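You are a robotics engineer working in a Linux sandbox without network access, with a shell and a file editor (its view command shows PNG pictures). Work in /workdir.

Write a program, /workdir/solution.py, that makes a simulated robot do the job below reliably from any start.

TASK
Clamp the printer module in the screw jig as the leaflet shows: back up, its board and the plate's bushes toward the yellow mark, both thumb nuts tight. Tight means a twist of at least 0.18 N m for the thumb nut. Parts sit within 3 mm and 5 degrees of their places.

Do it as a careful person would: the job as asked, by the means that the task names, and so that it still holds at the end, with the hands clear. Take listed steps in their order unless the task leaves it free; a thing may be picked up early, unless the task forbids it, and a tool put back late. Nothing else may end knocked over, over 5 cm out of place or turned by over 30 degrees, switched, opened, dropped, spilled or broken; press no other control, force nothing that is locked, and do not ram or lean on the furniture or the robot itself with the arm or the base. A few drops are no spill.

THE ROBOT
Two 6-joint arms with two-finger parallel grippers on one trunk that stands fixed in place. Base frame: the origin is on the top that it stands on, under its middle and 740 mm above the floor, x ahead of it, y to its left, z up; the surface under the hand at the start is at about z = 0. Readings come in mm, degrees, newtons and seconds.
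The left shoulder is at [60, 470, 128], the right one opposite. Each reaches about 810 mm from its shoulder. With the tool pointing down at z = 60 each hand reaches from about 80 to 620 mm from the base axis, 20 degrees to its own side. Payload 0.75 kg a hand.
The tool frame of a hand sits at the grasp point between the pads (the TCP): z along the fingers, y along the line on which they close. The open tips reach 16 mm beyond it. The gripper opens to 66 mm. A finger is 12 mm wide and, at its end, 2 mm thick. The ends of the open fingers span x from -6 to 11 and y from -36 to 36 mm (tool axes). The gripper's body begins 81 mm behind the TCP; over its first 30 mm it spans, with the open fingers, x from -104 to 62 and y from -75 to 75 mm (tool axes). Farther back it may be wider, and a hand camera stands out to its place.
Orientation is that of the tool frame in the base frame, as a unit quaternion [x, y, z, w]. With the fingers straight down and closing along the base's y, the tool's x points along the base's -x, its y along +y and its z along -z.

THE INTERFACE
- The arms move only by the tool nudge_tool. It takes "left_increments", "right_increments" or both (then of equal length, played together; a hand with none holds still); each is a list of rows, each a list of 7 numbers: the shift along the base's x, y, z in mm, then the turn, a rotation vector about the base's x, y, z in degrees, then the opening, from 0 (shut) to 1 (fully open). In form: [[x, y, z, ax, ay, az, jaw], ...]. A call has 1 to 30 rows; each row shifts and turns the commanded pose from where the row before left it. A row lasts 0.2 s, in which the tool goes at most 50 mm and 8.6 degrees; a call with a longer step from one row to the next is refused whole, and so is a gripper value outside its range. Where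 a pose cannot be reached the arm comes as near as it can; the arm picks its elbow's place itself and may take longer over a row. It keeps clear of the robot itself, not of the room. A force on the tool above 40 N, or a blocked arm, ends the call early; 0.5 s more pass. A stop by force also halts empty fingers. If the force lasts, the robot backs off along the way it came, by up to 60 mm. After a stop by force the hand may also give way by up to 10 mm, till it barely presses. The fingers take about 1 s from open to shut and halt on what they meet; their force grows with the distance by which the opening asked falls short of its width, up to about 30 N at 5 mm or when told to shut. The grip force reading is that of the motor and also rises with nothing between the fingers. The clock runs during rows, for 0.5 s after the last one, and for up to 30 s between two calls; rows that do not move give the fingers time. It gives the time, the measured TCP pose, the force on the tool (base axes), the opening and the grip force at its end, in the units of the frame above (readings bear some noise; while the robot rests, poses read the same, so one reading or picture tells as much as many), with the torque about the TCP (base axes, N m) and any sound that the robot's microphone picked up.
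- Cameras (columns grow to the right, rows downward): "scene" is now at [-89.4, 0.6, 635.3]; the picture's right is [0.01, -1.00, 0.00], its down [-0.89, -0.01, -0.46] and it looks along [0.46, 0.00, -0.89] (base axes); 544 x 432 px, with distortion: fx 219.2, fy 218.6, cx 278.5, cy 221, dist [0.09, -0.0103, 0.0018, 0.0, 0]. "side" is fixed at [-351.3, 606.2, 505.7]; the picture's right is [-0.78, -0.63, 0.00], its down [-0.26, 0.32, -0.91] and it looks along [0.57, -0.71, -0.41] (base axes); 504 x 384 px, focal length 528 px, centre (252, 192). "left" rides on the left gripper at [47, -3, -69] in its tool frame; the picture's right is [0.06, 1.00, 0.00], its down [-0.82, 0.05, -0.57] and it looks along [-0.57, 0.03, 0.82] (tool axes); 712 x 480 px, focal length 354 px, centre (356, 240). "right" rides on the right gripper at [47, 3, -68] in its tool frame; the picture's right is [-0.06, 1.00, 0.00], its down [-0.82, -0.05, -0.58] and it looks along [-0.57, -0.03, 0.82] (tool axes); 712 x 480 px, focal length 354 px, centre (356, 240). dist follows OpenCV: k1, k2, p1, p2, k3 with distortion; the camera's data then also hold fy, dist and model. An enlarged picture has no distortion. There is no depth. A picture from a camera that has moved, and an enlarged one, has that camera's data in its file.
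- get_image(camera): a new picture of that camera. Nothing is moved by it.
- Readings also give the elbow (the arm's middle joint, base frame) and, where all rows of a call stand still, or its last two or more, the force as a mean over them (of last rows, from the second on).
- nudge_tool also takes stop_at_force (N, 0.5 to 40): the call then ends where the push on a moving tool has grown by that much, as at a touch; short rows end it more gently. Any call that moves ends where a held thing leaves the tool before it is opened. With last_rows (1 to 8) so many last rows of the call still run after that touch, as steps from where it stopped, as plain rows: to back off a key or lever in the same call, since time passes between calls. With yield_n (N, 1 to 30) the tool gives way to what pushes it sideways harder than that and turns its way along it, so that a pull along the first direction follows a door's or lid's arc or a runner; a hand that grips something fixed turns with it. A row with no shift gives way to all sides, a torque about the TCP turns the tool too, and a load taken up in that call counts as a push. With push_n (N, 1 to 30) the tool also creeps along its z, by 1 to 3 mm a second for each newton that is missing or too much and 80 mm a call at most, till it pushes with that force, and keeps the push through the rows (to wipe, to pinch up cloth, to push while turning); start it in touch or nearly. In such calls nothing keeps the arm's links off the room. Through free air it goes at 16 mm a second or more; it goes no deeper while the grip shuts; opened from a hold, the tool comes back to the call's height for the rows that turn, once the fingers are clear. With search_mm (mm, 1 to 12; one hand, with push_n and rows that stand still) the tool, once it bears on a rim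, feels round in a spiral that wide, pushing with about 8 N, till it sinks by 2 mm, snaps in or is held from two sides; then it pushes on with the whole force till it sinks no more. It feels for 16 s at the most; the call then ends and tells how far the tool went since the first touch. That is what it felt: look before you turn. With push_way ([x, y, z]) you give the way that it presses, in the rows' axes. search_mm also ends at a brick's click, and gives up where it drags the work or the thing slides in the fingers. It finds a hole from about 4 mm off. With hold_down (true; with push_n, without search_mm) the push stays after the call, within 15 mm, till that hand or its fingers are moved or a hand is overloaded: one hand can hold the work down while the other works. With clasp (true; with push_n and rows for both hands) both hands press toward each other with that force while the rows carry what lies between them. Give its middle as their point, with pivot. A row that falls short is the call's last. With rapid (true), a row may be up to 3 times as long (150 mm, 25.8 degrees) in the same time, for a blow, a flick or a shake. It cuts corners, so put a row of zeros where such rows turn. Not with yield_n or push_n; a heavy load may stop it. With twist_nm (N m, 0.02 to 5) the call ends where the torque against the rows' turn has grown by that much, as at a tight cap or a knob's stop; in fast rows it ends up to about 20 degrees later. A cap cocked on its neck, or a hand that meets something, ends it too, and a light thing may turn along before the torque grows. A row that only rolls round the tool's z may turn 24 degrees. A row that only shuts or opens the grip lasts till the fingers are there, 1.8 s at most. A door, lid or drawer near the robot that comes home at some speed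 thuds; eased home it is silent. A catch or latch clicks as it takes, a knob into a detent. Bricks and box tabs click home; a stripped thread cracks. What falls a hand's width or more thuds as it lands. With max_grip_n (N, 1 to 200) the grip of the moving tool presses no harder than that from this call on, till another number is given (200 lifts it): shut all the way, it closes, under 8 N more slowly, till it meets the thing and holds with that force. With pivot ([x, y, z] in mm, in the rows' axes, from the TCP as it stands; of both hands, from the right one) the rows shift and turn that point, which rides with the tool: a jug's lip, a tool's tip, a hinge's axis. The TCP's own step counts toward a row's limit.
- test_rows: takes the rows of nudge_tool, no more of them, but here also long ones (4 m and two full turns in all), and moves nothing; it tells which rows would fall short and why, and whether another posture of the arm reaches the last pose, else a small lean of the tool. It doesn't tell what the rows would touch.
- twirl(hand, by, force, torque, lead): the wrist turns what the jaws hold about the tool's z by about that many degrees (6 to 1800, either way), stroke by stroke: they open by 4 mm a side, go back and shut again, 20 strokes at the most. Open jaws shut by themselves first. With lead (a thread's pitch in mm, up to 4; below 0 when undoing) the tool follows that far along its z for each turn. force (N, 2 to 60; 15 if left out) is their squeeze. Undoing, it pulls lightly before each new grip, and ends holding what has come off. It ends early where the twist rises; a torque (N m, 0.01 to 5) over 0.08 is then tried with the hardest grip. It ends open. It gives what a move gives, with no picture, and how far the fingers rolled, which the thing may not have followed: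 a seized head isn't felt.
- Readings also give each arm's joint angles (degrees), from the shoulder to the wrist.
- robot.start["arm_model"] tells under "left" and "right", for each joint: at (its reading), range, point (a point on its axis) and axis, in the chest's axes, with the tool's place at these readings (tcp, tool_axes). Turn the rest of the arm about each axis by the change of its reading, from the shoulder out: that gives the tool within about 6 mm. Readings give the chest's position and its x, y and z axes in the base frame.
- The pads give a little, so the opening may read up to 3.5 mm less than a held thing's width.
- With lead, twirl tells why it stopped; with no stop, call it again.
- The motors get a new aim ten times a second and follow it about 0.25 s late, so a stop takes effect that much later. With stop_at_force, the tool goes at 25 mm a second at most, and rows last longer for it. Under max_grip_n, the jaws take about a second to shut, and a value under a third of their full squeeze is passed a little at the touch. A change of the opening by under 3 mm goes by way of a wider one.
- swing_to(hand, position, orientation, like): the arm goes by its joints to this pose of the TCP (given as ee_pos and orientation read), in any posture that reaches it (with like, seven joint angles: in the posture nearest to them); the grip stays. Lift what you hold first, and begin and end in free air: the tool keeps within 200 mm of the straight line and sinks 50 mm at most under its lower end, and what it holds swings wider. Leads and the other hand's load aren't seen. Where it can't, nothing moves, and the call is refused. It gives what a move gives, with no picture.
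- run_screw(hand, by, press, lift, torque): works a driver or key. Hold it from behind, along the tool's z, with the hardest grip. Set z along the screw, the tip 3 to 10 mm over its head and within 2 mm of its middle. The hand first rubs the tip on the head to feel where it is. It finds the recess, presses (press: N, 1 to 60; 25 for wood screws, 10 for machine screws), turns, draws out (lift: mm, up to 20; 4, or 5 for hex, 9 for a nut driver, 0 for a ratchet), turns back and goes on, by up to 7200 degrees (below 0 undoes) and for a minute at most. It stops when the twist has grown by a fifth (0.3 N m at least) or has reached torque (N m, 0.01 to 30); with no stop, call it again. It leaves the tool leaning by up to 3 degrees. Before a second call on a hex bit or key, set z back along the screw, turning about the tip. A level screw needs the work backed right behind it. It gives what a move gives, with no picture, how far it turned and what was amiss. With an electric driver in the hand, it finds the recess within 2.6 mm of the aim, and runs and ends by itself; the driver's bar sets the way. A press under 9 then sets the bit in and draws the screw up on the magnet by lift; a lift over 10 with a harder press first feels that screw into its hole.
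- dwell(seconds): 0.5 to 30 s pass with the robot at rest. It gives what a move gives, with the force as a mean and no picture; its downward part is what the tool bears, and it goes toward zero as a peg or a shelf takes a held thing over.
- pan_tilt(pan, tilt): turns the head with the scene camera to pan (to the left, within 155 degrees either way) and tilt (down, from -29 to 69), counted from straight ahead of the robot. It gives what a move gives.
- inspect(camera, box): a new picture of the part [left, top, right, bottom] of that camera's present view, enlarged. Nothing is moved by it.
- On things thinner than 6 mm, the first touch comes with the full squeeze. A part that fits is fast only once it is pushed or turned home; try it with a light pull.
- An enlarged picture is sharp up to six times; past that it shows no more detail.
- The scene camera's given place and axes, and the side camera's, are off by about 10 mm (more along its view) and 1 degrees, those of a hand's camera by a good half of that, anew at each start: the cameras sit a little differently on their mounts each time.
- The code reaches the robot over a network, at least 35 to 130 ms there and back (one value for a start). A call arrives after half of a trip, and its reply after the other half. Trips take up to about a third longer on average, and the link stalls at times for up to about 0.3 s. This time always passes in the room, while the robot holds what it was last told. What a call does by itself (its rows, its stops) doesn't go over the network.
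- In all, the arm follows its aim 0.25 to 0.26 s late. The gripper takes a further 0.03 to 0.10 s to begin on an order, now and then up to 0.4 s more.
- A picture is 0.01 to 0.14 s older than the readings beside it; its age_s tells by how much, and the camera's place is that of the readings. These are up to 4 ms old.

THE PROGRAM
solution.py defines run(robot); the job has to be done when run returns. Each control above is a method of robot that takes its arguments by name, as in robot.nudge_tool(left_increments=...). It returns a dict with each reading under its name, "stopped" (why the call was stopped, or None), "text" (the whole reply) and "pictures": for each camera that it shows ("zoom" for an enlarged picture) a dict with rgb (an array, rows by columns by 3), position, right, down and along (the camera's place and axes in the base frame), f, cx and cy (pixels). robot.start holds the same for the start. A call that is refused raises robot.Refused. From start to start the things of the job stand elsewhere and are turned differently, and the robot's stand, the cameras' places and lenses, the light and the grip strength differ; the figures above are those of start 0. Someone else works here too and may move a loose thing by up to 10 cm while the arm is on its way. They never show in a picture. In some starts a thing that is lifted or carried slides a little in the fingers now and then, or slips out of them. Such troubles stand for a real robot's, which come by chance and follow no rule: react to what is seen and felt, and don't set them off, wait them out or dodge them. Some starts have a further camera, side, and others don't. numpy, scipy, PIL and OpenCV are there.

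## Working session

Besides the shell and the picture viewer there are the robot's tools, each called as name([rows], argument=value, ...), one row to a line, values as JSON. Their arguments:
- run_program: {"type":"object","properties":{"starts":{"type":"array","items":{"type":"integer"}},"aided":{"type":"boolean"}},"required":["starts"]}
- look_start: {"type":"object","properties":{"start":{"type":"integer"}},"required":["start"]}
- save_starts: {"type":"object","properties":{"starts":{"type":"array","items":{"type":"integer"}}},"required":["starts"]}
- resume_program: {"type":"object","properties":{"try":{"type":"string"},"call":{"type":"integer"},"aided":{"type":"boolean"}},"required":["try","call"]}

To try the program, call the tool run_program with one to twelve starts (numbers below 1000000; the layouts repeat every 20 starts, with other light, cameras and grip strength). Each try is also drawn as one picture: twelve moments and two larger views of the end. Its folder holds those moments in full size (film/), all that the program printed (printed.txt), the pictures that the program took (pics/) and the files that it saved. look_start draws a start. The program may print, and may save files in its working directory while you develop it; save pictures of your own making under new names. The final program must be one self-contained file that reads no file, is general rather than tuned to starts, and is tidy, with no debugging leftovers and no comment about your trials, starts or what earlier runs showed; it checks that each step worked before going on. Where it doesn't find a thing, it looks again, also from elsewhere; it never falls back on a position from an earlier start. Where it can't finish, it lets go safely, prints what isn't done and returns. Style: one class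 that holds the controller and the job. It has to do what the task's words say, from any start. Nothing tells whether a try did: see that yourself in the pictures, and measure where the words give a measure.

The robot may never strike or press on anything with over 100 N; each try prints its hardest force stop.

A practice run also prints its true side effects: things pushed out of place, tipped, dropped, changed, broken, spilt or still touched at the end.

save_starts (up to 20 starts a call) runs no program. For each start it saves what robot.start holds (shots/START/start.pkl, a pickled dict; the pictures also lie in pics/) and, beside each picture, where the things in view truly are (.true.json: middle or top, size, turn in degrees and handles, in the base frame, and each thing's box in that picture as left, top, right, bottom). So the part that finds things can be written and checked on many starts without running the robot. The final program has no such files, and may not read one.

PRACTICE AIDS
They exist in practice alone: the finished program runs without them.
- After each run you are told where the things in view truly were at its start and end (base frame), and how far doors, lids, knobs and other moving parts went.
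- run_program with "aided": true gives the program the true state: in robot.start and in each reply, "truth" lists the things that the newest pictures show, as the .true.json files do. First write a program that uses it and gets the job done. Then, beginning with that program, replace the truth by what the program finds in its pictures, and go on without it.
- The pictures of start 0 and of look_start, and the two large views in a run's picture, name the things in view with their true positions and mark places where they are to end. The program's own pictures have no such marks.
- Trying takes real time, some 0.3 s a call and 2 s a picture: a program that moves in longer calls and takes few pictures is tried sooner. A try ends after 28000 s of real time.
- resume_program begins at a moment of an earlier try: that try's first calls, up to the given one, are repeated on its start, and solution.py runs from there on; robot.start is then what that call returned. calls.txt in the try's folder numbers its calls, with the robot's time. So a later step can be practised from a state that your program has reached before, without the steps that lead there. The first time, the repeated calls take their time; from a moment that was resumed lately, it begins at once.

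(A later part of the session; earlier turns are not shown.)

```bash
cd /workdir && sed -n 1,420p src/c_job.py
```

```text
# ---------------------------------------------------------------- the controller and the job

HANDS = ("left", "right")
NUTS = ("nut 1", "nut 2")
LOOSE = ("nest", "module", "plate") + NUTS
FRAMES = HANDS + ("head", "left camera", "right camera", "scene camera", "jig", "leaflet") + LOOSE
SLOT = {name: slice(6 * n, 6 * n + 6) for n, name in enumerate(FRAMES)}
PARK = {"left": pose((340, 370, 236)) @ DOWN, "right": pose((340, -370, 236)) @ DOWN}
TRAVEL = 112.0      # height of the TCP that clears the jig with a thing in hand
STROKE = 150.0      # how far the hand rolls to either side when it turns a nut, in degrees
TIGHT = 0.22        # the twist that a nut has to bear, in N m
PITCH = 1.0         # of the studs' thread
RELAY = 4.0         # the cost of a move above which the part is first put down elsewhere
TIPPING = 82.0      # by how many degrees a hand can tip a toppled thing in one move
MAST_ROOM = 215.0   # how far from the mast the hand keeps on a long way
ELBOW_ROOM = 492.0  # how far to the side an elbow can always go
ON_TABLE = spread((8, 8, 0.2), (0.1, 0.1, 6))
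SHIFTED = spread(4, 6)
SLID = spread((2, 0.3, 2.5), (2.5, 5, 1.5))     # in the tool's axes, about the pads

# By how many degrees friction and sag keep each joint's aim off it after it has turned down, and up.
LAGS = np.array([[-0.12, -0.47, -0.85, -0.17, -0.25, -0.15], [0.12, -0.12, 0.1, 0.17, 0.25, 0.15]])
SHOULDER_LAG = 0.0042       # more degrees for each mm of reach, when it lifts


def kind_of(name):
    return KINDS[name.split()[0]]


def upright(at):
    return at[2, 2] > 0.6


def shape_of(name, at):
    return kind_of(name).model if upright(at) else kind_of(name).toppled


class Job:
    """Keeps one estimate of where the hands, the cameras and the things are, and does the job with it.

    Each frame hangs on a parent by a pose; a hand's unknowns are the errors of its joint readings.
    Every picture corrects them all, by their joint covariance."""

    def __init__(self, robot):
        self.robot, self.reply = robot, robot.start
        self.parent, self.within, self.done, self.tight = {}, {}, {}, set()
        self.tries, self.strains, self.failed = dict.fromkeys(LOOSE, 0), {}, []
        self.doubt = np.zeros((6 * len(FRAMES), 6 * len(FRAMES)))
        self.arms = {hand: self.new_arm(hand) for hand in HANDS}
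        self.overview = self.masks = self.move = None
        self.gains = white_balance(robot.start["pictures"]["scene"]["rgb"])
        self.put("head", None, np.eye(4), spread(0, 0))
        self.put("scene camera", "head", np.eye(4), spread((9, 9, 15), 0.8))
        for hand, arm in self.arms.items():
            self.put(hand + " camera", hand, arm.mount, spread((3.5, 3.5, 7), 0.4))
            self.loosen(hand, np.diag(np.radians([2.5] * 6) ** 2))

    def new_arm(self, hand):
        start = self.robot.start
        model, chest = start["arm_model"][hand], np.array(start["chest position"])
        axes, tool = np.array(model["axis"])[JOINTS], pose(model["tcp"] + chest)
        tool[:3, :3] = Rotation.from_matrix(np.transpose(model["tool_axes"])).as_matrix()
        lens = prepare(start["pictures"][hand])
        arm = SimpleNamespace(points=np.array(model["point"])[JOINTS] + chest, tool=tool,
                              axes=axes / np.linalg.norm(axes, axis=1)[:, None], rest=np.radians(model["at"])[JOINTS],
                              limits=np.radians(model["range"])[JOINTS], offsets=np.zeros(6), habit=np.zeros((2, 6)),
                              opening=66.0, width=start[hand + "_grip_width"], lens=lens, aim_known=False,
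                              calibrated=False, drags=[], room=ELBOW_ROOM, mount=inv(self.reading(hand)) @ lens.given)
        arm.angles = arm.aim = solve(arm, self.reading(hand), arm.rest)
        arm.sense = np.sign(chain(arm, arm.angles)[1][5, 5])
        return arm

    # ------------------------------------------------------------ the estimate

    def locate(self, name):
        """A frame's pose in the base frame, and how it moves with the unknowns."""
        slope = np.zeros((6, len(self.doubt)))
        if name is None:
            return np.eye(4), slope
        if name in HANDS:
            arm = self.arms[name]
            at, slope[:, SLOT[name]] = chain(arm, arm.angles + arm.offsets)
            return at, slope
        at, slope = self.locate(self.parent[name])
        slope = adjoint(inv(self.within[name])) @ slope
        slope[:, SLOT[name]] += np.eye(6)
        return at @ self.within[name], slope

    def between(self, frame, name):
        """The pose of name in frame, and how it moves with the unknowns."""
        (first, first_slope), (second, second_slope) = self.locate(frame), self.locate(name)
        at = inv(first) @ second
        return at, second_slope - adjoint(inv(at)) @ first_slope

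    def where(self, name, frame=None):
        return self.between(frame, name)[0]

    def on_jig(self, name):
        return np.linalg.norm(self.where(name, "jig")[:2, 3]) < 80

    def loosen(self, name, doubt):
        self.doubt[SLOT[name], SLOT[name]] += doubt

    def put(self, name, parent, at, doubt):
        """Forgets what was known of a frame and sets it anew."""
        self.parent[name], self.within[name] = parent, at
        self.doubt[SLOT[name]] = self.doubt[:, SLOT[name]] = 0
        self.loosen(name, doubt)

    def forget(self, name):
        self.parent.pop(name, None)
        self.within.pop(name, None)

    def hang(self, name, parent, doubt):
        """From now on a thing moves with this parent; the change may have shifted it by the doubt."""
        change = np.eye(len(self.doubt))
        at, change[SLOT[name]] = self.between(parent, name)
        self.parent[name], self.within[name] = parent, at
        self.doubt = change @ self.doubt @ change.T
        self.loosen(name, doubt)

    def expect(self, frame, name):
        """Where name should be seen in frame, the doubt about that, and the gain for what is seen."""
        at, slope = self.between(frame, name)
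        doubt = slope @ self.doubt @ slope.T + spread(0.15, 0.12)
        return at, doubt, self.doubt @ slope.T @ np.linalg.inv(doubt), slope

    def learn(self, frame, name, seen):
        """Takes in a fit of name in frame."""
        guess, doubt, gain, slope = self.expect(frame, name)
        shift = slope @ gain @ np.linalg.solve(np.linalg.inv(doubt) + seen.info, seen.pull)
        for _ in range(3):
            at, _, step_gain, _ = self.expect(frame, name)
            step = step_gain @ twist(inv(at) @ guess @ pose(shift[:3], shift[3:]))
            for hand, arm in self.arms.items():
                arm.offsets = arm.offsets + step[SLOT[hand]]
            for other in self.within:
                self.within[other] = self.within[other] @ pose(step[SLOT[other]][:3], step[SLOT[other]][3:])
        _, doubt, gain, _ = self.expect(frame, name)
        self.doubt -= gain @ (doubt - np.linalg.inv(np.linalg.inv(doubt) + seen.info)) @ gain.T
        self.doubt = (self.doubt + self.doubt.T) / 2

    # ------------------------------------------------------------ seeing

    def model(self, name):
        if name in HANDS:
            return fingers(self.arms[name].width)
        return LEAFLET if name == "leaflet" else shape_of(name, self.where(name))

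    def picture(self, camera, part=None):
        """A new view from a camera, or of a part of its picture, enlarged."""
        if part is None:
            picture = self.robot.get_image(camera=camera)["pictures"][camera]
        else:
            picture = self.robot.inspect(camera=camera, box=[int(edge) for edge in part])["pictures"]["zoom"]
        view = prepare(picture, self.gains if camera == "scene" else 1)
        view.camera = camera + " camera"
        if camera == "scene":
            self.within["head"] = view.given
        return view

    def examine(self, view, name, slack=0):
        """The fit of a thing in a view, near where it is expected; slack is a further doubt about its pose."""
        guess, doubt = self.expect(view.camera, name)[:2]
        doubt = doubt + spread(0.6, 0.5) + slack
        near = [other for other in HANDS + ("jig",) + LOOSE if other != name and (
            view.camera == other + " camera"
            or other in self.within and np.linalg.norm(self.where(other, name)[:3, 3]) < 200)]
        resting = [other for other in self.within if self.parent[other] not in HANDS and view.camera != "scene camera"]
        frames = {other: name if name in resting and other in resting else view.camera for other in near}
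        others = [(self.model(other), self.where(other, frame), frame == name) for other, frame in frames.items()]
        seen = fit(view, self.model(name), guess, doubt, others)
        miss = twist(inv(guess) @ seen.at)
        seen.surprise = np.sqrt(miss @ np.linalg.solve(doubt, miss))
        needed = 0.38 if name in LOOSE and not upright(self.where(name)) else 0.55
        seen.good = seen.support > needed and seen.count >= 16 and seen.surprise < 7
        return seen

    def sight(self, view, name):
        """Whether the view shows a thing about where it is expected; if so, the estimate takes it in."""
        seen = self.examine(view, name)
        if seen.good:
            self.learn(view.camera, name, seen)
        return seen.good

    def follow_up(self, view, name, slack=SHIFTED):
        """Whether the view shows a thing where it is expected or, if that fits clearly better, within the slack."""
        seen = self.examine(view, name)
        shifted = seen if seen.good and seen.support > 0.92 else self.examine(view, name, slack)
        if shifted.good and shifted.support > seen.good * seen.support + 0.06:
            self.loosen(name, slack)
            seen = shifted
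        if seen.good:
            self.learn(view.camera, name, seen)
        return seen.good

    def close_view(self, point):
        """An enlarged view from the head of what is round a point."""
        x, y = project(self.overview, apply(self.where(None, "scene camera"), point))
        half = np.array([1.26, 1]) * 125 * self.overview.f / np.linalg.norm(point - self.where("head")[:3, 3])
        x, y = np.clip((x, y), half, self.overview.size - half)
        return self.picture("scene", (x - half[0], y - half[1], x + half[0], y + half[1]))

    def resting(self, name, view, spot):
        """The likeliest poses of a thing that rests at a spot, each with its doubt; a nut may rest on the plate."""
        camera, found = self.where("scene camera"), []
        for group in kind_of(name).rests:
            model = shape_of(name, group[0])
            found += matches(view, camera, model, spot, group, 0)[:4]
            for floor in (PLATE_TOP, HANDLE_TOP) if name in NUTS and "plate" in self.done else ():
                found += [at for at in matches(view, camera, model, spot, group, floor)[:4]
                          if gap_to(PLATE, apply(self.where(None, "plate") @ at, model.corners)) < 2]
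        turns = [adjoint(pose(turn=twist(at)[3:])) for at in found]
        return [(at, turn.T @ ON_TABLE @ turn) for at, turn in zip(found, turns)]

    def tumbled(self, name, view, spot):
        """The likeliest poses of a thing that lies anyhow at a spot, each with its doubt."""
        camera, taken, found = self.where("scene camera"), 2 if name in NUTS else 5, []
        at_jig = np.all(np.abs(apply(self.where(None, "jig"), spot)[:2]) < 125)
        for floor in (8, PLATE_TOP if "plate" in self.done else 40) if at_jig else (0,):
            for group in kind_of(name).tumbles:
                for at in matches(view, camera, shape_of(name, group[0]), spot, group, floor)[:taken]:
                    eye = np.r_[(inv(at) @ camera)[:3, 3], 0, 0, 0]
                    found.append((at, spread(4, 9) + np.outer(eye, eye) * (0.025 if at_jig else 0.008) ** 2))
        return found

    def find(self, name, last):
        """Finds a thing among the patches of its colour, round where it last was and in the overview."""
        kind, views, spots = kind_of(name), {}, []
        twins = [self.where(other, "scene camera") for other in self.within if name in NUTS and other in NUTS]
        for masks in [table_colours(self.close_view(spot), self.where("scene camera")) for spot in last] + [self.masks]:
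            spots += [(x, y, 10) for x, y, _ in patches(masks, kind.colour, kind.size)
                      if all(np.hypot(x - spot[0], y - spot[1]) > 8 for spot in spots)]
        best = SimpleNamespace(rating=0.55, guess=None)
        for tumbled in (False, True) if "jig" in self.within else (False,):
            for spot in spots + last:
                if best.rating > 0.78:
                    break
                if spot not in views:
                    views[spot] = self.close_view(np.array(spot))
                for guess, doubt in (self.tumbled if tumbled else self.resting)(name, views[spot], np.array(spot)):
                    self.put(name, None, guess, doubt)
                    seen = self.examine(views[spot], name)
                    rating = seen.support - tumbled * (0.08 + 0.02 * (1 - guess[2, 2]))
                    if seen.good and seen.count > 24 and rating > best.rating and not any(
                            in_line(twin, seen.at) for twin in twins):
                        best = SimpleNamespace(rating=rating, guess=guess, doubt=doubt, seen=seen)
        if best.guess is None:
            self.forget(name)
            return False
        self.put(name, None, best.guess, best.doubt)
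        self.learn("scene camera", name, best.seen)
        return True

    def look_round(self, pan=0, tilt=60):
        """With the hands out of the way, takes an overview of the table."""
        for hand in HANDS:
            self.park(hand)
        self.call("pan_tilt", pan=pan, tilt=tilt)
        self.overview = self.picture("scene")
        self.masks = table_colours(self.overview, self.where("scene camera"))
        for x, y, turn in patches(self.masks, "white", (20, 400), front=True)[:1]:
            self.put("leaflet", None, level(x, y, 0, turn), spread(0, 0))
        for arm in self.arms.values() if pan == 0 else ():
            edge = mat_edge(self.overview, self.where("scene camera"), np.sign(arm.points[1, 1]))
            arm.room = max(ELBOW_ROOM, edge - 115)

    def survey(self):
        """Finds the jig and the parts that are not yet in it, from other angles if need be."""
        names = ["jig"] * ("jig" not in self.within) + [name for name in LOOSE if name not in self.done]
        last = {name: [tuple(self.where(name)[:3, 3] * (1, 1, 0))] if name in self.within else [] for name in names}
        for name in names:
            self.forget(name)
        for pan, tilt in ((0, 60), (25, 55), (-25, 55), (0, 69)):
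            self.look_round(pan, tilt)
            names = [name for name in names if not self.find(name, last[name])]
            if not names:
                break

    def calibrate(self, hand):
        """Learns from the look of the fingers how the hand's camera really sits."""
        arm = self.arms[hand]
        for opening in (20, 66):
            self.grip(hand, opening)
            arm.calibrated |= self.sight(self.picture(hand), hand)

    # ------------------------------------------------------------ moving

    def reading(self, hand):
        at = pose(self.reply[hand + "_ee_pos"])
        at[:3, :3] = Rotation.from_quat(self.reply[hand + "_orientation"]).as_matrix()
        return at

    def call(self, control, **arguments):
        """Works a control and takes in the readings; the farther an arm has gone, the less its errors are known."""
        self.reply = getattr(self.robot, control)(**arguments)
        for hand, arm in self.arms.items():
            moved = twist(inv(chain(arm, arm.angles)[0]) @ self.reading(hand))
            drift = 0.2 ** 2 * np.linalg.norm(moved[:3]) / 100 + 0.1 ** 2 * np.linalg.norm(moved[3:])
            self.loosen(hand, np.eye(6) * np.radians(1) ** 2 * drift)
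            read = np.radians(self.reply[hand + "_joint angles"])[JOINTS]
            angles = solve(arm, self.reading(hand), read)
            arm.angles, arm.width = read if angles is None else angles, self.reply[hand + "_grip_width"]
        return self.reply

    def posture(self, hand, target, slack=0):
        """The joint readings with which the tool truly is at the target, or None if that is out of easy reach.

        With slack the joints may go up to so many degrees farther, and the elbow so many mm farther out."""
        arm = self.arms[hand]
        angles = solve(arm, target, arm.rest)
        if angles is None or abs(joint(arm, angles, 2)[1]) > arm.room + slack:
            return None
        angles = angles - arm.offsets
        spare = np.degrees(np.minimum(angles - arm.limits[:, 0], arm.limits[:, 1] - angles).min())
        elbow, forearm = np.degrees(angles[2:4])
        return angles if spare > 5 - slack / 4 and elbow > 27 - slack and abs(forearm) < 74.5 + slack else None

    def lags(self, hand, angles):
        """How far each joint's aim is off it after it has turned down, and after it has turned up."""
        arm, lags = self.arms[hand], LAGS.copy()
        lags[0, 1] -= SHOULDER_LAG * np.hypot(*(joint(arm, angles, 4) - arm.points[1])[:2])
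        return np.radians(lags) + arm.habit

    def nudge(self, hand, rows, aim, **options):
        """Plays rows that lead the arm's aim to these joint angles. Whether nothing stopped them."""
        arm = self.arms[hand]
        for first in range(0, len(rows), 30):
            part = [[*row, arm.opening / 66] for row in rows[first:first + 30]]
            reply = self.call("nudge_tool", **{hand + "_increments": part}, **options)
            if reply["stopped"] or "out of reach" in reply["text"]:
                arm.aim, arm.aim_known = arm.angles, False
                if not reply["stopped"]:
                    self.renew_aim(hand)
                return False
        arm.aim = aim
        return True

    def drive(self, hand, aims):
        """Leads the arm's aim through these joint angles, a row each or as many as it takes."""
        arm, rows = self.arms[hand], []
        poses = [chain(arm, angles)[0] for angles in [arm.aim] + aims]
        for a, b in zip(poses, poses[1:]):
            row = np.r_[b[:3, 3] - a[:3, 3], np.degrees(a[:3, :3] @ twist(inv(a) @ b)[3:])]
            parts = int(max(np.linalg.norm(row[:3]) / 48, np.linalg.norm(row[3:]) / 8.4)) + 1
            rows += [row / parts] * parts
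        if not self.nudge(hand, rows, aims[-1]):
            raise RuntimeError(f"the {hand} arm was stopped")

    def follow(self, hand, path, free=True):
        """Leads the joints along a path, each aimed ahead by its lag; moves in free air refine the lags."""
        arm, aims, each = self.arms[hand], [], np.arange(6)
        last, lag, way, run = arm.angles, arm.aim - arm.angles, np.zeros(6, int), np.zeros(6)
        for angles in path:
            moves, up = np.abs(angles - last) > np.radians(0.06), (angles > last).astype(int)
            run = np.where(moves, run * (up == way) + np.abs(angles - last), run)
            way, last = np.where(moves, up, way), np.where(moves, angles, last)
            lag = np.where(run > 0, self.lags(hand, angles)[way, each], lag)
            aims.append(angles + lag)
        self.drive(hand, aims + aims[-1:])
        if free and arm.aim_known:
            short = np.clip(path[-1] - arm.angles, -0.006, 0.006)
            arm.habit[way, each] += 0.4 * short * np.minimum(1, run / np.radians(0.5))

    def step(self, hand, target, speed=35, free=True):
        """One move toward a true pose, straight where the mast and the elbow allow. Gives what is left to go."""
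        arm, want = self.arms[hand], self.posture(hand, target, 11)
        if want is None:
            raise RuntimeError(f"the {hand} hand cannot reach where it has to go")
        if not arm.aim_known and self.where(hand)[2, 3] > TRAVEL - 12:
            self.renew_aim(hand)
        start, miss, path = arm.angles, want - arm.angles, []
        ends = [chain(arm, angles)[0][:3, 3] for angles in (start, want)]
        length, radii = np.linalg.norm(ends[1] - ends[0]), [np.hypot(*end[:2]) for end in ends]
        rows = int(1.5 * max(length / speed, np.degrees(np.abs(miss).max()) / 7)) + 2
        for share in (1 - np.cos(np.linspace(0, np.pi, rows + 1)[1:])) / 2:
            plain = start + share * miss
            at = chain(arm, plain)[0]
            at[:3, 3] = ends[0] + share * (ends[1] - ends[0])
            room = np.interp(share, (0, 1), radii) + 0.3 * max(0, length - 100) * np.sin(np.pi * share)
            at[:2, 3] *= max(1, min(room, MAST_ROOM) / np.hypot(*at[:2, 3]))
            straight = solve(arm, at, plain)
            blends = () if straight is None else np.linspace(straight, plain, 11)
            path.append(next((angles for angles in blends if abs(joint(arm, angles, 2)[1]) < arm.room + 5), plain))
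        self.follow(hand, path, free)
        return self.left_to(hand, target)

    def left_to(self, hand, target):
        """The shift and the turn, in the base's axes, from the finger tips to where the target puts them."""
        at = self.where(hand)
        return np.r_[apply(target, TIP) - apply(at, TIP), np.degrees(at[:3, :3] @ twist(inv(at) @ target)[3:])]

    def go(self, hand, target, within=1.0, tries=4, speed=35):
        """Moves straight to a true pose, again and again until the hand is within so many mm, or a little above."""
        for n in range(tries + 1):
            left = self.left_to(hand, target)
            miss = np.linalg.norm(left * (1, 1, 0.4 if left[2] < 0 else 1, 0.6, 0.6, 0.8))
            if miss < within or n == tries:
                break
            self.step(hand, target, speed)
        if miss > within + 5 and tries > 1:
            self.arms[hand].aim_known = False
            raise RuntimeError(f"the {hand} hand does not get where it has to go")

    def rise(self, hand):
        """Draws the hand straight up, slowly at first, to a height that clears everything."""
        for up, speed in ((20, 8), (TRAVEL, 35)):
            at = self.where(hand)
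            if at[2, 3] < TRAVEL - 5:
                self.step(hand, self.feasible(hand, raised(at, min(up, TRAVEL - at[2, 3]))), speed)

    def travel(self, hand, target, within=3.0):
        """Goes to a true pose by way of a height that clears the things on the table, and renews its aim there."""
        if np.linalg.norm(self.left_to(hand, target)[[0, 1, 3, 4, 5]]) > 25:
            self.rise(hand)
            self.arms[hand].aim_known = False
            if target[2, 3] < TRAVEL - 5:
                self.go(hand, self.feasible(hand, raised(target, TRAVEL - target[2, 3])), 6, 2)
```

```bash
cd /workdir && sed -n 420,941p src/c_job.py | head -c 29000
```

```text
                self.go(hand, self.feasible(hand, raised(target, TRAVEL - target[2, 3])), 6, 2)
        self.go(hand, target, within)

    def park(self, hand):
        if np.linalg.norm(self.left_to(hand, PARK[hand])[:3]) > 60:
            self.travel(hand, PARK[hand], 10)

    def renew_aim(self, hand):
        """Swings the arm to where it is, which makes its aim known."""
        arm = self.arms[hand]
        aim = arm.angles + self.lags(hand, arm.angles).mean(0)
        at = chain(arm, aim)[0]
        with suppress(self.robot.Refused):
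            self.call("swing_to", hand=hand, position=at[:3, 3].tolist(), like=self.reply[hand + "_joint angles"],
                      orientation=Rotation.from_matrix(at[:3, :3]).as_quat().tolist())
            arm.aim_known, arm.habit = not self.reply["stopped"], arm.habit - arm.habit.mean(0) / 2
            arm.aim = aim if arm.aim_known else arm.angles
            if not arm.aim_known:
                raise RuntimeError(f"the {hand} arm was stopped")

    def feasible(self, hand, target):
        """The target, leaning toward the shoulder or away from it as far as is needed to reach it."""
        toward = self.arms[hand].points[1] - target[:3, 3]
        axis = np.cross((0, 0, 1), toward) / np.hypot(*toward[:2])
        for lean in np.radians(sorted(range(-24, 41, 4), key=abs)):
            at = pose(target[:3, 3]) @ pose(turn=axis * lean) @ pose(-target[:3, 3]) @ target
            if self.posture(hand, at) is not None:
                return at
        return target

    def grip(self, hand, opening):
        arm = self.arms[hand]
        arm.opening = float(np.clip(opening, 0, 66))
        self.drive(hand, [arm.aim] * 2)

    def jog(self, hand, turn):
        """Turns single joints a little while friction holds the others; one that has stuck is pulled on harder."""
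        arm = self.arms[hand]
        (down, up), lag = self.lags(hand, arm.angles), arm.aim - arm.angles
        lag = np.where(turn > 0, np.maximum(lag, up), np.where(turn < 0, np.minimum(lag, down), (down + up) / 2))
        self.drive(hand, [arm.angles + lag + share * turn for share in (0.3, 0.7, 1, 1)])

    def wound(self, hand):
        """How far the hand's aim is rolled about its z, in degrees."""
        return self.arms[hand].sense * np.degrees(self.arms[hand].aim[5])

    def roll(self, hand, to, pace, **options):
        """Rolls the hand about its z, by so many degrees a row, till it is wound so far. Whether it got there."""
        arm, by = self.arms[hand], to - self.wound(hand)
        rows = int(abs(by) / pace) + 1
        row = np.r_[0, 0, 0, chain(arm, arm.aim)[0][:3, 2] * by / rows]
        return self.nudge(hand, [row] * rows, np.r_[arm.aim[:5], arm.sense * np.radians(to)], **options)

    def ease(self, hand):
        """Takes the strain off the joints, which their friction then holds where they are."""
        arm = self.arms[hand]
        self.drive(hand, [arm.angles + self.lags(hand, arm.angles).mean(0)] * 2)

    # ------------------------------------------------------------ planning

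    def clearance(self, target, opening, without):
        """How far the hand at this pose stays from everything but this thing."""
        points, gaps = apply(target, hand_points(opening)), []
        for name in ("jig", "leaflet") + LOOSE:
            if name in self.within and name != without:
                model, at = self.model(name), self.where(name)
                gaps += [gap_to(model, apply(inv(at), points)), gap_to(HAND, apply(inv(target) @ at, model.corners))]
        return min(gaps + [gap_to(ROBOT, points), points[:, 2].min() + 3])

    def strain(self, hand, target, opening, without):
        """A cost for working at this pose: it grows with a straight elbow or wrist, a wound-up hand and things near."""
        key = hand, opening, without, tuple(target.round(3).flat)
        if key not in self.strains:
            gap = self.clearance(target, opening, without)
            low = self.posture(hand, target) if gap > -6 else None
            high = None if low is None else self.posture(hand, target @ pose((0, 0, -28)), 7)
            barred = high is None or low[4] < np.radians(22) or gap_to(
                ROBOT, np.linspace(joint(self.arms[hand], high, 2), joint(self.arms[hand], high, 4), 10)) < 60
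            self.strains[key] = np.inf if barred else (
                (max(0, 55 - np.degrees(min(low[2], high[2]))) + max(0, 40 - np.degrees(low[4]))) / 10
                + (low[5] / 2.4) ** 4 + max(0, 8 - gap) ** 2 / 20)
        return self.strains[key]

    def plan(self, name, at, frame, places, options):
        """The cheapest move that takes a thing from this pose to one of the places in the frame."""
        kind, base, best = kind_of(name), self.where(frame), SimpleNamespace(cost=np.inf)
        for hand in HANDS:
            for grasp, cost in options:
                start = at @ grasp
                cost += sum(move.hand == hand and alike(move.start, start) for move in self.failed)
                if cost < best.cost:
                    cost += self.strain(hand, start, kind.opening, name)
                for place in places:
                    if cost >= best.cost:
                        break
                    total = cost + self.strain(hand, base @ place @ grasp, kind.width + 6, name) * (1.5 if frame else 1)
                    if total < best.cost:
                        best = SimpleNamespace(cost=total, hand=hand, name=name, start=start, grasp=grasp,
                                               frame=frame, place=place)
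        return best

    def spots(self, name, count=3, apart=50, ahead=0):
        """Poses for a thing on free mat, at least so far ahead of the mast, where both hands reach best."""
        mat = cv2.medianBlur(self.masks["mat"].astype(np.uint8), 5)
        free = cv2.distanceTransform(mat, cv2.DIST_L2, 5) * GRID > np.hypot(*kind_of(name).size) / 2 + 18
        reach = np.max([np.linalg.norm(TABLE - arm.points[1, :2], axis=2) for arm in self.arms.values()], 0)
        reach[~free | (np.linalg.norm(TABLE, axis=2) < 125) | (TABLE[..., 0] < ahead)] = np.inf
        found = []
        while len(found) < count and np.isfinite(reach.min()):
            found.append(TABLE[np.unravel_index(reach.argmin(), reach.shape)])
            reach[np.linalg.norm(TABLE - found[-1], axis=2) < apart] = np.inf
        return [level(*spot, 0, turn) for spot in found for turn in range(0, 360, 45)]

    def righting(self, name):
        """The move that puts a toppled thing down anew, tipped back as far as a hand can lean, or else in more room."""
        kind, at, spots, moves = kind_of(name), self.where(name), self.spots(name, 6, 100, 100), []
        tilt = np.degrees(np.arccos(np.clip(at[2, 2], -1, 1)))
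        on_end, last = lying(kind, pitched(90)), lying(kind, pitched(90 - TIPPING))
        onward = [self.plan(name, spot @ on_end, None, [spot @ last], tippers(kind, pitched(90))) for spot in spots]
        spots = [spot for spot, move in zip(spots, onward) if all(move.cost <= other.cost + RELAY for other in onward)]
        for spin in [level(0, 0, 0, way) for way in kind.ways]:
            x_rise, y_rise = (at @ inv(spin))[2, :2]
            if x_rise < 0.1 and abs(y_rise) < 0.14:
                for after, delay in ((max(0, tilt - TIPPING), 0), (tilt, 2 * RELAY)):
                    places = [spot @ lying(kind, pitched(after) @ spin) for spot in spots]
                    options = [(grasp, cost + delay) for grasp, cost in tippers(kind, pitched(tilt) @ spin)]
                    moves.append(self.plan(name, at, None, places, options))
        if all(move.cost > 6 * RELAY for move in moves):
            raise RuntimeError(f"no hand can turn the {name} upright")
        return min(moves, key=lambda move: move.cost)

    def next_move(self):
        """The move that brings the next part to the jig, or first to where a hand can take it there."""
        left = [name for name in LOOSE if name not in self.done]
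        kind, self.strains = kind_of(left[0]), {}
        if left[0] in NUTS:
            studs = [[stud @ level(0, 0, 0, turn) for turn in range(0, 360, 30)] for stud in kind.places
                     if all(stud[0, 3] != place[0, 3] for place in self.done.values())]
            choices = [list(zip(order, studs)) for order in (left, left[::-1])[:len(left)]]
        else:
            choices = [[(left[0], kind.places)]]
        for name in ["jig"] + [name for name, _ in choices[0]]:
            if name not in self.within:
                raise RuntimeError(f"the {name} is not to be seen")
        plans = [[(self.plan(name, self.where(name), "jig", places, kind.grasps), name, places)
                  for name, places in choice] for choice in choices]
        direct, name, places = min(min(plans, key=lambda plan: sum(min(move.cost, 2 * RELAY) for move, _, _ in plan)),
                                   key=lambda entry: (not self.on_jig(entry[1]), entry[0].cost))
        if direct.cost < RELAY:
            return direct
        self.look_round()
        if kind.ways and not upright(self.where(name)):
            return self.righting(name)
        spots = self.spots(name)
        onward = [self.plan(name, spot, "jig", places, kind.grasps).cost for spot in spots]
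        spots = [spot for spot, cost in zip(spots, onward) if cost < min(min(onward) + 1, direct.cost - RELAY / 2)]
        relay = self.plan(name, self.where(name), None, spots, kind.grasps + kind.lifts)
        if min(relay.cost, direct.cost) > 4 * RELAY:
            raise RuntimeError(f"no hand can take the {name} to the jig")
        return relay if relay.cost + RELAY / 2 < direct.cost else direct

    # ------------------------------------------------------------ handling

    def above(self, move, height, back=0.0):
        """The tool's pose on its way to a grasp, so far from it and so far to the camera's side."""
        aside = kind_of(move.name).slant * min(height, 26) * upright(self.where(move.name))
        return self.where(move.name) @ pose((0, aside, 0)) @ move.grasp @ pose((back, 0, -height))

    def look_over(self, move):
        """Brings the open hand down toward a thing, looking at it on the way."""
        hand, name = move.hand, move.name
        self.park(HANDS[hand == "left"])
        self.arms[hand].opening, self.move = kind_of(name).opening, move
        for height, back in ((130, 35), (65, 20), (30, 0)):
            target = self.feasible(hand, self.above(move, height, back))
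            (self.go if height < 100 else self.travel)(hand, target, 1.5 + height / 25)
            view = self.picture(hand)
            if self.on_jig(name):
                self.sight(view, "jig")
            if not self.follow_up(view, name):
                raise RuntimeError(f"the {name} is not where it was")

    def pick(self, move):
        """Takes the thing that the hand is over, and lifts it a little."""
        hand, name = move.hand, move.name
        self.go(hand, self.above(move, 25), 1.4, 3, 15)
        target = self.above(move, 0)
        for allowed in (6, 3.5, 3.5):
            left = self.step(hand, target, 8, free=False)
            if left[2] < -allowed:
                raise RuntimeError(f"the fingers do not get round the {name}")
            if np.linalg.norm(left[:3] * (1, 1, 0.5)) < 1.5:
                break
        self.ease(hand)
        move.origin = self.where(name)
        self.hang(name, hand, spread(1.2, 1.5))
        self.grip(hand, 0)
        self.go(hand, raised(self.where(hand), 25), 3, 1, 12)
        self.check_hold(move, self.picture(hand))

    def holds(self, move):
        """Whether the fingers have shut on something as wide as the thing."""
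        arm = self.arms[move.hand]
        return arm.opening == 0 and abs(arm.width - kind_of(move.name).width) < 7

    def check_hold(self, move, view):
        """Makes sure that the thing is still in the hand; the estimate follows it if it has slid."""
        self.loosen(move.name, spread(0.3, 0.4))
        pads = adjoint(self.where(move.hand, move.name) @ pose(TIP * 0.6))
        slacks = pads @ SLID @ pads.T, SHIFTED
        if not (self.holds(move) and any(self.follow_up(view, move.name, slack) for slack in slacks)):
            raise RuntimeError(f"the {move.name} is not in the hand as it should be")

    def look_down(self, move):
        """A look at the held thing and the jig; a held nest hides it but for a stud. Whether the jig was placed."""
        view = self.picture(move.hand)
        self.check_hold(move, view)
        placed = self.sight(view, "jig") or "nest" in self.done and self.sight(view, "nest")
        if "plate" in self.done:
            placed |= self.sight(view, "plate")
        if move.name == "nest" and self.height(move) < STUD_TOP - BED:
            near = np.array([np.copysign(STUD, self.where(move.hand, "jig")[0, 3]), 0, STUD_TOP])
            seen = stud_top(view, self.where("jig", view.camera), near)
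            if seen.good:
                self.learn(view.camera, "jig", seen)
        return placed

    def over(self, move, up=0.0, across=(0, 0)):
        """The tool's pose that brings the held thing above its place."""
        return raised(self.where(move.frame) @ move.place @ self.where(move.hand, move.name), up, across)

    def height(self, move):
        return self.where(move.name, move.frame)[2, 3] - move.place[2, 3]

    def lookouts(self, move, up):
        """Two shifts from above a thing's place from which the camera best sees the jig past the held thing."""
        hand, camera, rated = move.hand, move.hand + " camera", []
        others = ([(self.model(other), self.where(other, camera), False) for other in (hand, move.name)]
                  + [(self.model(other), self.where(other, "jig"), True) for other in self.done])
        for across in [(reach * np.cos(a), reach * np.sin(a)) for reach in (40, 80) for a in np.arange(8) * np.pi / 4]:
            at = self.over(move, up, across)
            if self.posture(hand, at) is not None and self.clearance(at, 66, move.name) > 8:
                jig = inv(at @ self.where(camera, hand)) @ self.where("jig")
                vague = max(vagueness(self.arms[hand].lens, jig @ level(5 * s, 5 * s, 0), others) for s in SIDES)
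                rated.append((vague, across))
        last = [across for _, across in sorted(rated, key=lambda entry: entry[0] + np.hypot(*entry[1]) / 130)][:1]
        return [across for _, across in sorted(rated) if np.hypot(*np.subtract(across, last[0])) > 60][:1] + last

    def approach(self, move):
        """Brings the held thing over its place in the jig, by way of looks from around it, and higher if need be."""
        hand, low, placed = move.hand, max(STUD_TOP + 16 - move.place[2, 3], 26), []
        for up in (low, low + 40, low + 80):
            for across in self.lookouts(move, up) or [(0, 0)]:
                (self.go if placed else self.travel)(hand, self.feasible(hand, self.over(move, up, across)), 4)
                placed.append(self.look_down(move))
            if any(placed):
                self.go(hand, self.feasible(hand, self.over(move, low)), 4)
                self.look_down(move)
                return
        raise RuntimeError(f"the jig is not to be seen past the {move.name}")

    def trim(self, move, up, shift):
        """Turns the wrist's joints till the shoulder alone will bring the held thing to this height over its place."""
        last, share = np.zeros(3), np.ones(3)
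        for _ in range(8):
            at, slope = self.between(move.frame, move.name)
            miss = twist(inv(at) @ raised(move.place, up, shift)) * (1, 1, 1, 1, 1, move.name not in NUTS)
            turn = np.linalg.solve(slope[[0, 1, 2, 5], SLOT[move.hand]][:, [1, 3, 4, 5]], miss[[0, 1, 2, 5]])[1:]
            turn *= np.abs(turn) > np.radians((0.11, 0.1, 0.25))
            if not turn.any():
                break
            last, share = turn, np.where(turn * last < 0, share / 2, share)
            self.jog(move.hand, np.r_[0, 0, 0, share * turn])

    def dip(self, move, by):
        """Lowers the held thing a little by the shoulder alone, or lifts it."""
        at, slope = self.locate(move.name)
        self.jog(move.hand, np.eye(6)[1] * by / -(at[2, :3] @ slope[:3, SLOT[move.hand]])[1])

    def lower(self, move, up, push=1.0):
        """Lowers the held thing to this height. Whether it got there before the shoulder's aim led by push degrees."""
        arm = self.arms[move.hand]
        for _ in range(14):
            gap, aside = self.height(move) - up, (self.where(move.name, move.frame) - move.place)[:2, 3]
            strain = (arm.aim - arm.angles - self.lags(move.hand, arm.angles)[1])[1]
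            if gap < 0.5 or strain > np.radians(push) or np.hypot(*aside) > 6:
                break
            self.dip(move, min(gap + 0.5, 4))
        return gap < 0.5

    def seat(self, move):
        """Lowers the held thing straight till it bears on its place; the module would skid if pressed into the nest."""
        height = self.height(move)
        for up in np.linspace(height, 2, int(height / 8) + 2)[1:] if height > 4 else ():
            target = self.over(move, up) if move.frame else self.feasible(move.hand, self.over(move, up))
            if self.step(move.hand, target, 8, free=False)[2] < -5:
                break
        self.lower(move, 1.6 if move.frame and move.name == "module" else -5)

    def slide_in(self, move):
        """Lowers the held thing past the rim and on to its place. Whether it got there."""
        if not self.lower(move, kind_of(move.name).entry - 3.5):
            return False
        self.seat(move)
        return self.height(move) < 3

    def catch_thread(self, move):
        """Sets the held nut on its stud and turns it. Whether it then holds against a light pull."""
        self.lower(move, kind_of(move.name).entry + 2)
        self.lower(move, kind_of(move.name).entry - 3.5, push=0.3)
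        self.roll(move.hand, STROKE, 12, twist_nm=TIGHT)
        height = self.height(move)
        self.dip(move, -7)
        return self.holds(move) and self.height(move) < height + 2.5

    def insert(self, move):
        """Leads the held thing into its place; where it meets a rim, lifts it, looks again and tries beside."""
        entry = kind_of(move.name).entry
        for shift in [(0, 0)] * 3 + [(0.8 * np.cos(a), 0.8 * np.sin(a)) for a in np.arange(4) * 2.4]:
            for _ in range(3):
                self.go(move.hand, self.over(move, entry + 5), 1.6, 3, 15)
                self.look_down(move)
                if np.linalg.norm(self.left_to(move.hand, self.over(move))[[0, 1, 3, 4]]) < 2.5:
                    break
            if self.where(move.hand, move.name)[:3, 2] @ move.grasp[:3, 2] < np.cos(np.radians(11)):
                raise RuntimeError(f"the {move.name} has turned too far in the fingers")
            self.trim(move, entry, shift)
            if (self.catch_thread if move.name in NUTS else self.slide_in)(move):
                return
            self.ease(move.hand)
        raise RuntimeError(f"the {move.name} does not go into its place")

    def stroke(self, move):
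        """Takes a nut on its stud afresh and turns it on. Whether it has come tight."""
        hand, name = move.hand, move.name
        self.grip(hand, 41)
        self.roll(hand, -STROKE, 20, twist_nm=TIGHT)
        for up in (0,) if self.arms[hand].aim_known else (TRAVEL - move.place[2, 3] - 22, 20, 0):
            view = self.picture(hand)
            for other in ("jig", "plate", name):
                self.sight(view, other)
            at = self.where(hand, "jig")
            turn = np.degrees(np.arctan2(-at[1, 0], -at[0, 0]))
            target = level(*move.place[:2, 3], move.place[2, 3] + max(self.height(move), 0) + 22 + up, turn) @ DOWN
            self.go(hand, self.feasible(hand, self.where("jig") @ target), 2 + up / 5, 3, 10)
        self.ease(hand)
        self.grip(hand, 0)
        if not self.holds(move):
            del self.done[name]
            raise RuntimeError(f"the {name} is not on its stud")
        start = self.wound(hand)
        stopped = not self.roll(hand, STROKE, 12, twist_nm=TIGHT)
        self.within[name] = raised(self.within[name], PITCH * (start - self.wound(hand)) / 360)
        self.loosen(name, spread((0, 0, 0.3), 0))
        if not stopped:
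            self.arms[hand].drags.append(self.twisting(hand))
        tight = stopped and self.height(move) < 2 and self.bears_twist(move)
        self.ease(hand)
        return tight

    def twisting(self, hand):
        """The torque with which the hand turns clockwise, its own friction included."""
        return -self.reading(hand)[:3, 2] @ self.reply[hand + "_torque"]

    def bears_twist(self, move):
        """Whether the held nut stands up to a slow further turn, beyond the drag felt while it ran free."""
        for _ in range(4):
            self.roll(move.hand, self.wound(move.hand) + 5, 3)
            if self.twisting(move.hand) > TIGHT + np.mean(self.arms[move.hand].drags or [0.1]):
                return True
        return False

    def tighten(self, move):
        """Runs a nut that is on its thread down, stroke by stroke, till it is tight."""
        for _ in range(12):
            if self.stroke(move):
                self.tight.add(move.name)
                break
        self.grip(move.hand, kind_of(move.name).opening)
        self.rise(move.hand)
        if move.name not in self.tight:
            raise RuntimeError(f"the {move.name} does not come tight")

    def release(self, move):
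        """Eases off, opens and draws the hand up."""
        self.ease(move.hand)
        self.hang(move.name, move.frame, spread(0.7, 0.7))
        self.grip(move.hand, kind_of(move.name).opening)
        self.rise(move.hand)

    def set_down(self, move):
        """Puts the held thing on the table, after a look at whether it has slid."""
        self.travel(move.hand, self.feasible(move.hand, self.over(move, 25)))
        with suppress(RuntimeError):
            self.check_hold(move, self.picture(move.hand))
        self.seat(move)
        self.release(move)

    def accept(self, name):
        """Whether a part sits well within the allowance of a place of its own; if so, it counts as done."""
        allowed = min(1.4 + 0.4 * self.tries[name], 2.8)
        for place in kind_of(name).places if name not in NUTS else ():
            off = twist(inv(place) @ self.where(name, "jig"))
            if np.hypot(*off[:2]) < allowed and off[2] < 2.8 and np.degrees(np.linalg.norm(off[3:])) < 1.6 * allowed:
                self.hang(name, "jig", spread(0, 0))
                self.done[name] = place
        return name in self.done

    def install(self, move):
        """Puts the held part in its place in the jig, and looks at how it sits."""
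        hand, name = move.hand, move.name
        self.approach(move)
        self.insert(move)
        self.release(move)
        self.tries[name] += 1
        view = self.picture(hand)
        self.sight(view, "jig")
        self.loosen(name, spread((1.5, 1.5, 1), (1, 1, 2)))
        if not self.follow_up(view, name):
            raise RuntimeError(f"the {name} is not to be seen in its place")
        self.accept(name)

    def screw_on(self, move):
        """Starts the held nut on its stud, with the wrist wound back, and tightens it."""
        arm = self.arms[move.hand]
        wound = arm.sense * np.degrees(solve(arm, self.over(move), arm.rest)[5])
        move.place = move.place @ level(0, 0, 0, wound + 100)
        self.approach(move)
        self.insert(move)
        self.ease(move.hand)
        height = kind_of(move.name).entry - 1.7
        self.put(move.name, "jig", raised(move.place, height), spread((0.2, 0.2, 0.5), 0.3))
        self.done[move.name] = move.place
        self.tighten(move)

    # ------------------------------------------------------------ the job

    def let_go(self):
        """After a setback: puts a held thing down on the table, and frees the hand."""
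        move = self.move
        if move is None:
            return
        if self.parent.get(move.name) == move.hand and self.holds(move):
            self.rise(move.hand)
            grasp, self.strains = self.where(move.hand, move.name), {}
            flat = abs(move.origin[2, 3]) < 3 and move.origin[2, 2] > 0.998
            move.frame, move.place = None, move.origin if flat else min(
                self.spots(move.name) + [move.origin], key=lambda at: self.strain(move.hand, at @ grasp, 66, move.name))
            self.set_down(move)
        else:
            self.ease(move.hand)
            self.grip(move.hand, kind_of(move.name).opening)
            self.rise(move.hand)

    def advance(self):
        """Does the next step of the job."""
        if any(name in self.done and name not in self.tight for name in NUTS):
            move = self.move
            at = self.where("jig") @ move.place @ move.grasp
            self.travel(move.hand, self.feasible(move.hand, raised(at, TRAVEL - at[2, 3])), 6)
            self.arms[move.hand].aim_known = False
            self.tighten(move)
            return
        move = self.next_move()
        self.look_over(move)
        if self.accept(move.name):
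            self.rise(move.hand)
            return
        self.pick(move)
        if move.frame is None:
            self.set_down(move)
            self.survey()
        elif move.name in NUTS:
            self.screw_on(move)
        else:
            self.install(move)

    def sits(self, view, name):
        """Whether the view shows a part within the allowance of the place that it was put in."""
        return (self.follow_up(view, name, spread((2, 2, 0.5), (0.5, 0.5, 2)))
                and np.linalg.norm((self.where(name, "jig") - self.done[name])[:2, 3]) < 3)

    def review(self):
        """With the hands clear, looks over the jig. Gives what is not done."""
        undone = [f"the {name} is not in the jig" for name in LOOSE if name not in self.done]
        undone += [f"the {name} is not tight" for name in NUTS if name in self.done and name not in self.tight]
        try:
            self.let_go()
            self.look_round()
        except (RuntimeError, self.robot.Refused) as trouble:
            return undone + [f"the hands may not be clear: {trouble}"]
        if self.done:
            view = self.close_view(apply(self.where("jig"), (0, 0, 30)))
            self.sight(view, "jig")
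            showing = [name for name in self.done if name != "module" or "plate" not in self.done]
            undone += [f"the {name} is not to be seen in its place" for name in showing if not self.sits(view, name)]
        return undone

    def work(self):
        """Does step after step; after a setback it frees the hand, looks round again and goes on."""
        setbacks, upset = 0, True
        for _ in range(40):
            if len(self.tight) == len(NUTS) or setbacks == 12:
                break
            try:
                if upset:
                    self.let_go()
                    self.survey()
                for hand in [hand for hand in HANDS if not self.arms[hand].calibrated]:
                    self.calibrate(hand)
                self.advance()
                upset = False
            except (RuntimeError, self.robot.Refused) as trouble:
                print("Setback:", trouble)
                setbacks, upset = setbacks + 1, True
                self.failed += [self.move] if self.move else []
        undone = self.review()
        print("Not done: " + "; ".join(undone) if undone else "The module is clamped and both nuts are tight.")


def run(robot):
    Job(robot).work()
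```

```bash
cd /workdir && sed -n 420,941p src/c_job.py | tail -c +28900; echo ------; cat src/z_dev.py
```

```text
------


# ================================================================ development only
import pickle, time, traceback
np.set_printoptions(precision=2, suppress=True, linewidth=200)
DEG = np.array([1, 1, 1, 57.3, 57.3, 57.3])


NOTES = DEV = None
import builtins


def print(*a, **k):
    if a and a[0] == "Setback:":
        DEV.note("TROUBLE", *a[1:])
    else:
        builtins.print(*a, **k)


_stud_top = stud_top


def stud_top(view, at, middle):
    s = _stud_top(view, at, middle)
    DEV.note("  stud", s.good, np.linalg.lstsq(s.info[:2, :2], s.pull[:2], rcond=None)[0])
    return s


class Dev(Job):
    def __init__(self, robot):
        global NOTES, DEV
        NOTES, DEV = open("notes.txt", "w"), self
        self.log, self.fits, self.npic, self.ncall, self.truth = [], [], 0, 0, robot.start.get("truth")
        super().__init__(robot)

    def note(self, *a):
        print("[%d|%.0f]" % (self.ncall, self.reply["t"]), *[round(float(x), 2) if isinstance(x, (float, np.floating)) else x for x in a], file=NOTES, flush=True)

    def call(self, control, **k):
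        self.ncall += 1
        r = super().call(control, **k)
        self.log.append(dict(n=self.ncall, name=control, k=k, r={a: b for a, b in r.items() if a != "pictures"}))
        if r["stopped"]:
            self.note("STOPPED", r["stopped"])
        extra = [l for l in r["text"].split("\n") if not l.startswith(("left_", "right_", "left joints", "right joints", "chest", "head", "t:", "stop"))]
        if extra:
            self.note(control, extra)
        return r

    def picture(self, camera, part=None):
        self.ncall += 1
        get = self.robot.get_image if part is None else self.robot.inspect
        def spy(**k):
            r = get(**k)
            self.truth = r.get("truth", self.truth)
            return r
        robot, self.robot = self.robot, SimpleNamespace(get_image=spy, inspect=spy)
        try:
            v = super().picture(camera, part)
        finally:
            self.robot = robot
        v.truth = self.truth
        v.n = self.ncall
        cv2.imwrite("v%03d.jpg" % v.n, v.rgb[..., ::-1].round().astype(np.uint8), [1, 97])
        return v

    def examine(self, view, name, slack=0):
        guess, doubt = self.expect(view.camera, name)[:2]
        s = super().examine(view, name, slack)
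        self.fits.append(dict(n=view.n, name=name, camera=view.camera, f=view.f, centre=view.centre, given=view.given, guess=guess, doubt=doubt, seen=s,
                              frames={o: self.where(o, view.camera) for o in list(self.within) + list(HANDS) + [None]}, parent=dict(self.parent),
                              widths={h: a.width for h, a in self.arms.items()}))
        self.fits[-1]["truth"] = view.truth
        if view.camera != "scene camera" or name in self.done or name == "jig" and "nest" in self.done:
            self.note("  see" + "+" * (np.ndim(slack) > 0), name, view.camera[0], "sup", s.support, "n", s.count, "sur", s.surprise, twist(inv(guess) @ s.at) * DEG, "" if s.good else "BAD")
        return s

    def find(self, name, last):
        t, k = time.time(), len(self.fits)
        ok = super().find(name, last)
        sups = sorted([(round(float(f["seen"].support), 2), f["n"]) for f in self.fits[k:]], reverse=True)
        at = self.where(name) if ok else np.eye(4)
        self.note("FIND", name, ok, at[:3, 3], "up", at[2, :3], "tilt %.0f" % np.degrees(np.arccos(min(1, at[2, 2]))), len(sups), sups[:3], "%.1fs" % (time.time() - t), "true", self.true(name.split()[0].replace("nest", "nest")) if name != "module" else [x for x in self.true("module")])
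        return ok

    def step(self, hand, target, speed=35, free=True):
        before = self.left_to(hand, target)
        left = super().step(hand, target, speed, free)
        if VERBOSE:
            a = self.arms[hand]
            self.note("    step", hand[0], "%.1f" % np.linalg.norm(before[:3]), "left", left, "lag", np.degrees(a.aim - a.angles), "F", self.reply[hand + "_contact_force"])
        return left

    def nudge(self, hand, rows, aim, **k):
        a = self.arms[hand]; q0, aim0 = a.angles, a.aim
        ok = super().nudge(hand, rows, aim, **k)
        self.log[-1].update(hand=hand, q0=q0, aim0=aim0, q=a.angles, aim=a.aim, habit=a.habit.copy(), opts=k)
        return ok

    def off(self, move):
        return twist(inv(move.place) @ self.where(move.name, move.frame)) * DEG

    def jog(self, hand, turn):
        super().jog(hand, turn)
        arm = self.arms[hand]
        strain = (arm.aim - arm.angles - self.lags(hand, arm.angles)[1])[1]
        self.note("    dip " if turn[1] else "    trim", np.degrees(turn[[1, 3, 4, 5]]), "->", self.off(self.move), np.degrees(strain), self.reply[hand + "_contact_force"])

    def slide_in(self, move):
        ok = super().slide_in(move)
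        self.note("  slid in" if ok else "blocked", self.off(move))
        return ok

    def catch_thread(self, move):
        ok = super().catch_thread(move)
        self.note("  caught" if ok else "blocked", self.off(move))
        return ok

    def twisting(self, hand):
        t = super().twisting(hand)
        self.note("  twist", t, self.height(self.move))
        return t

    def accept(self, name):
        ok = super().accept(name)
        if self.tries[name] and name not in NUTS:
            self.note("placed", name, ok, min([twist(inv(p) @ self.where(name, "jig")) * DEG for p in kind_of(name).places], key=np.linalg.norm))
        return ok

    def true(self, what=""):
        return [(t["name"].split()[-1], t["centre"], t["yaw"], t["tilt"]) for t in self.truth or () if t["name"].split()[-1] in what.split()]

    def look_down(self, move):
        r = super().look_down(move)
        self.note("  true", self.true(move.name.split()[0]), "est", self.where(move.name)[:3, 3], "off", self.off(move), "placed" if r else "UNPLACED")
        return r

    def grip(self, hand, opening):
        super().grip(hand, opening)
        self.note("grip", hand, opening, "->", self.arms[hand].width, self.reply[hand + "_finger_force"])

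    def next_move(self):
        t = time.time()
        m = super().next_move()
        self.note("PLAN", m.name, self.where(m.name)[:3, 3], m.hand, "cost", m.cost, "grasp", m.grasp[:3, 3], m.grasp[:3, 0], "to", m.frame, m.place[:3, 3], "%.1fs" % (time.time() - t))
        return m

    def finish(self):
        print("troubles", [l.split("TROUBLE")[1].strip() for l in open("notes.txt") if "TROUBLE" in l])
        for h, a in self.arms.items():
            self.note(h, "offsets", np.degrees(a.offsets), "mount", twist(inv(a.mount) @ self.within[h + " camera"]) * DEG)
        pickle.dump(dict(log=self.log, fits=self.fits), open("log.pkl", "wb"))


VERBOSE = True


def run(robot):
    job = Dev(robot)
    try:
        job.work()
    except Exception:
        traceback.print_exc()
        print(traceback.format_exc())
    job.finish()
```

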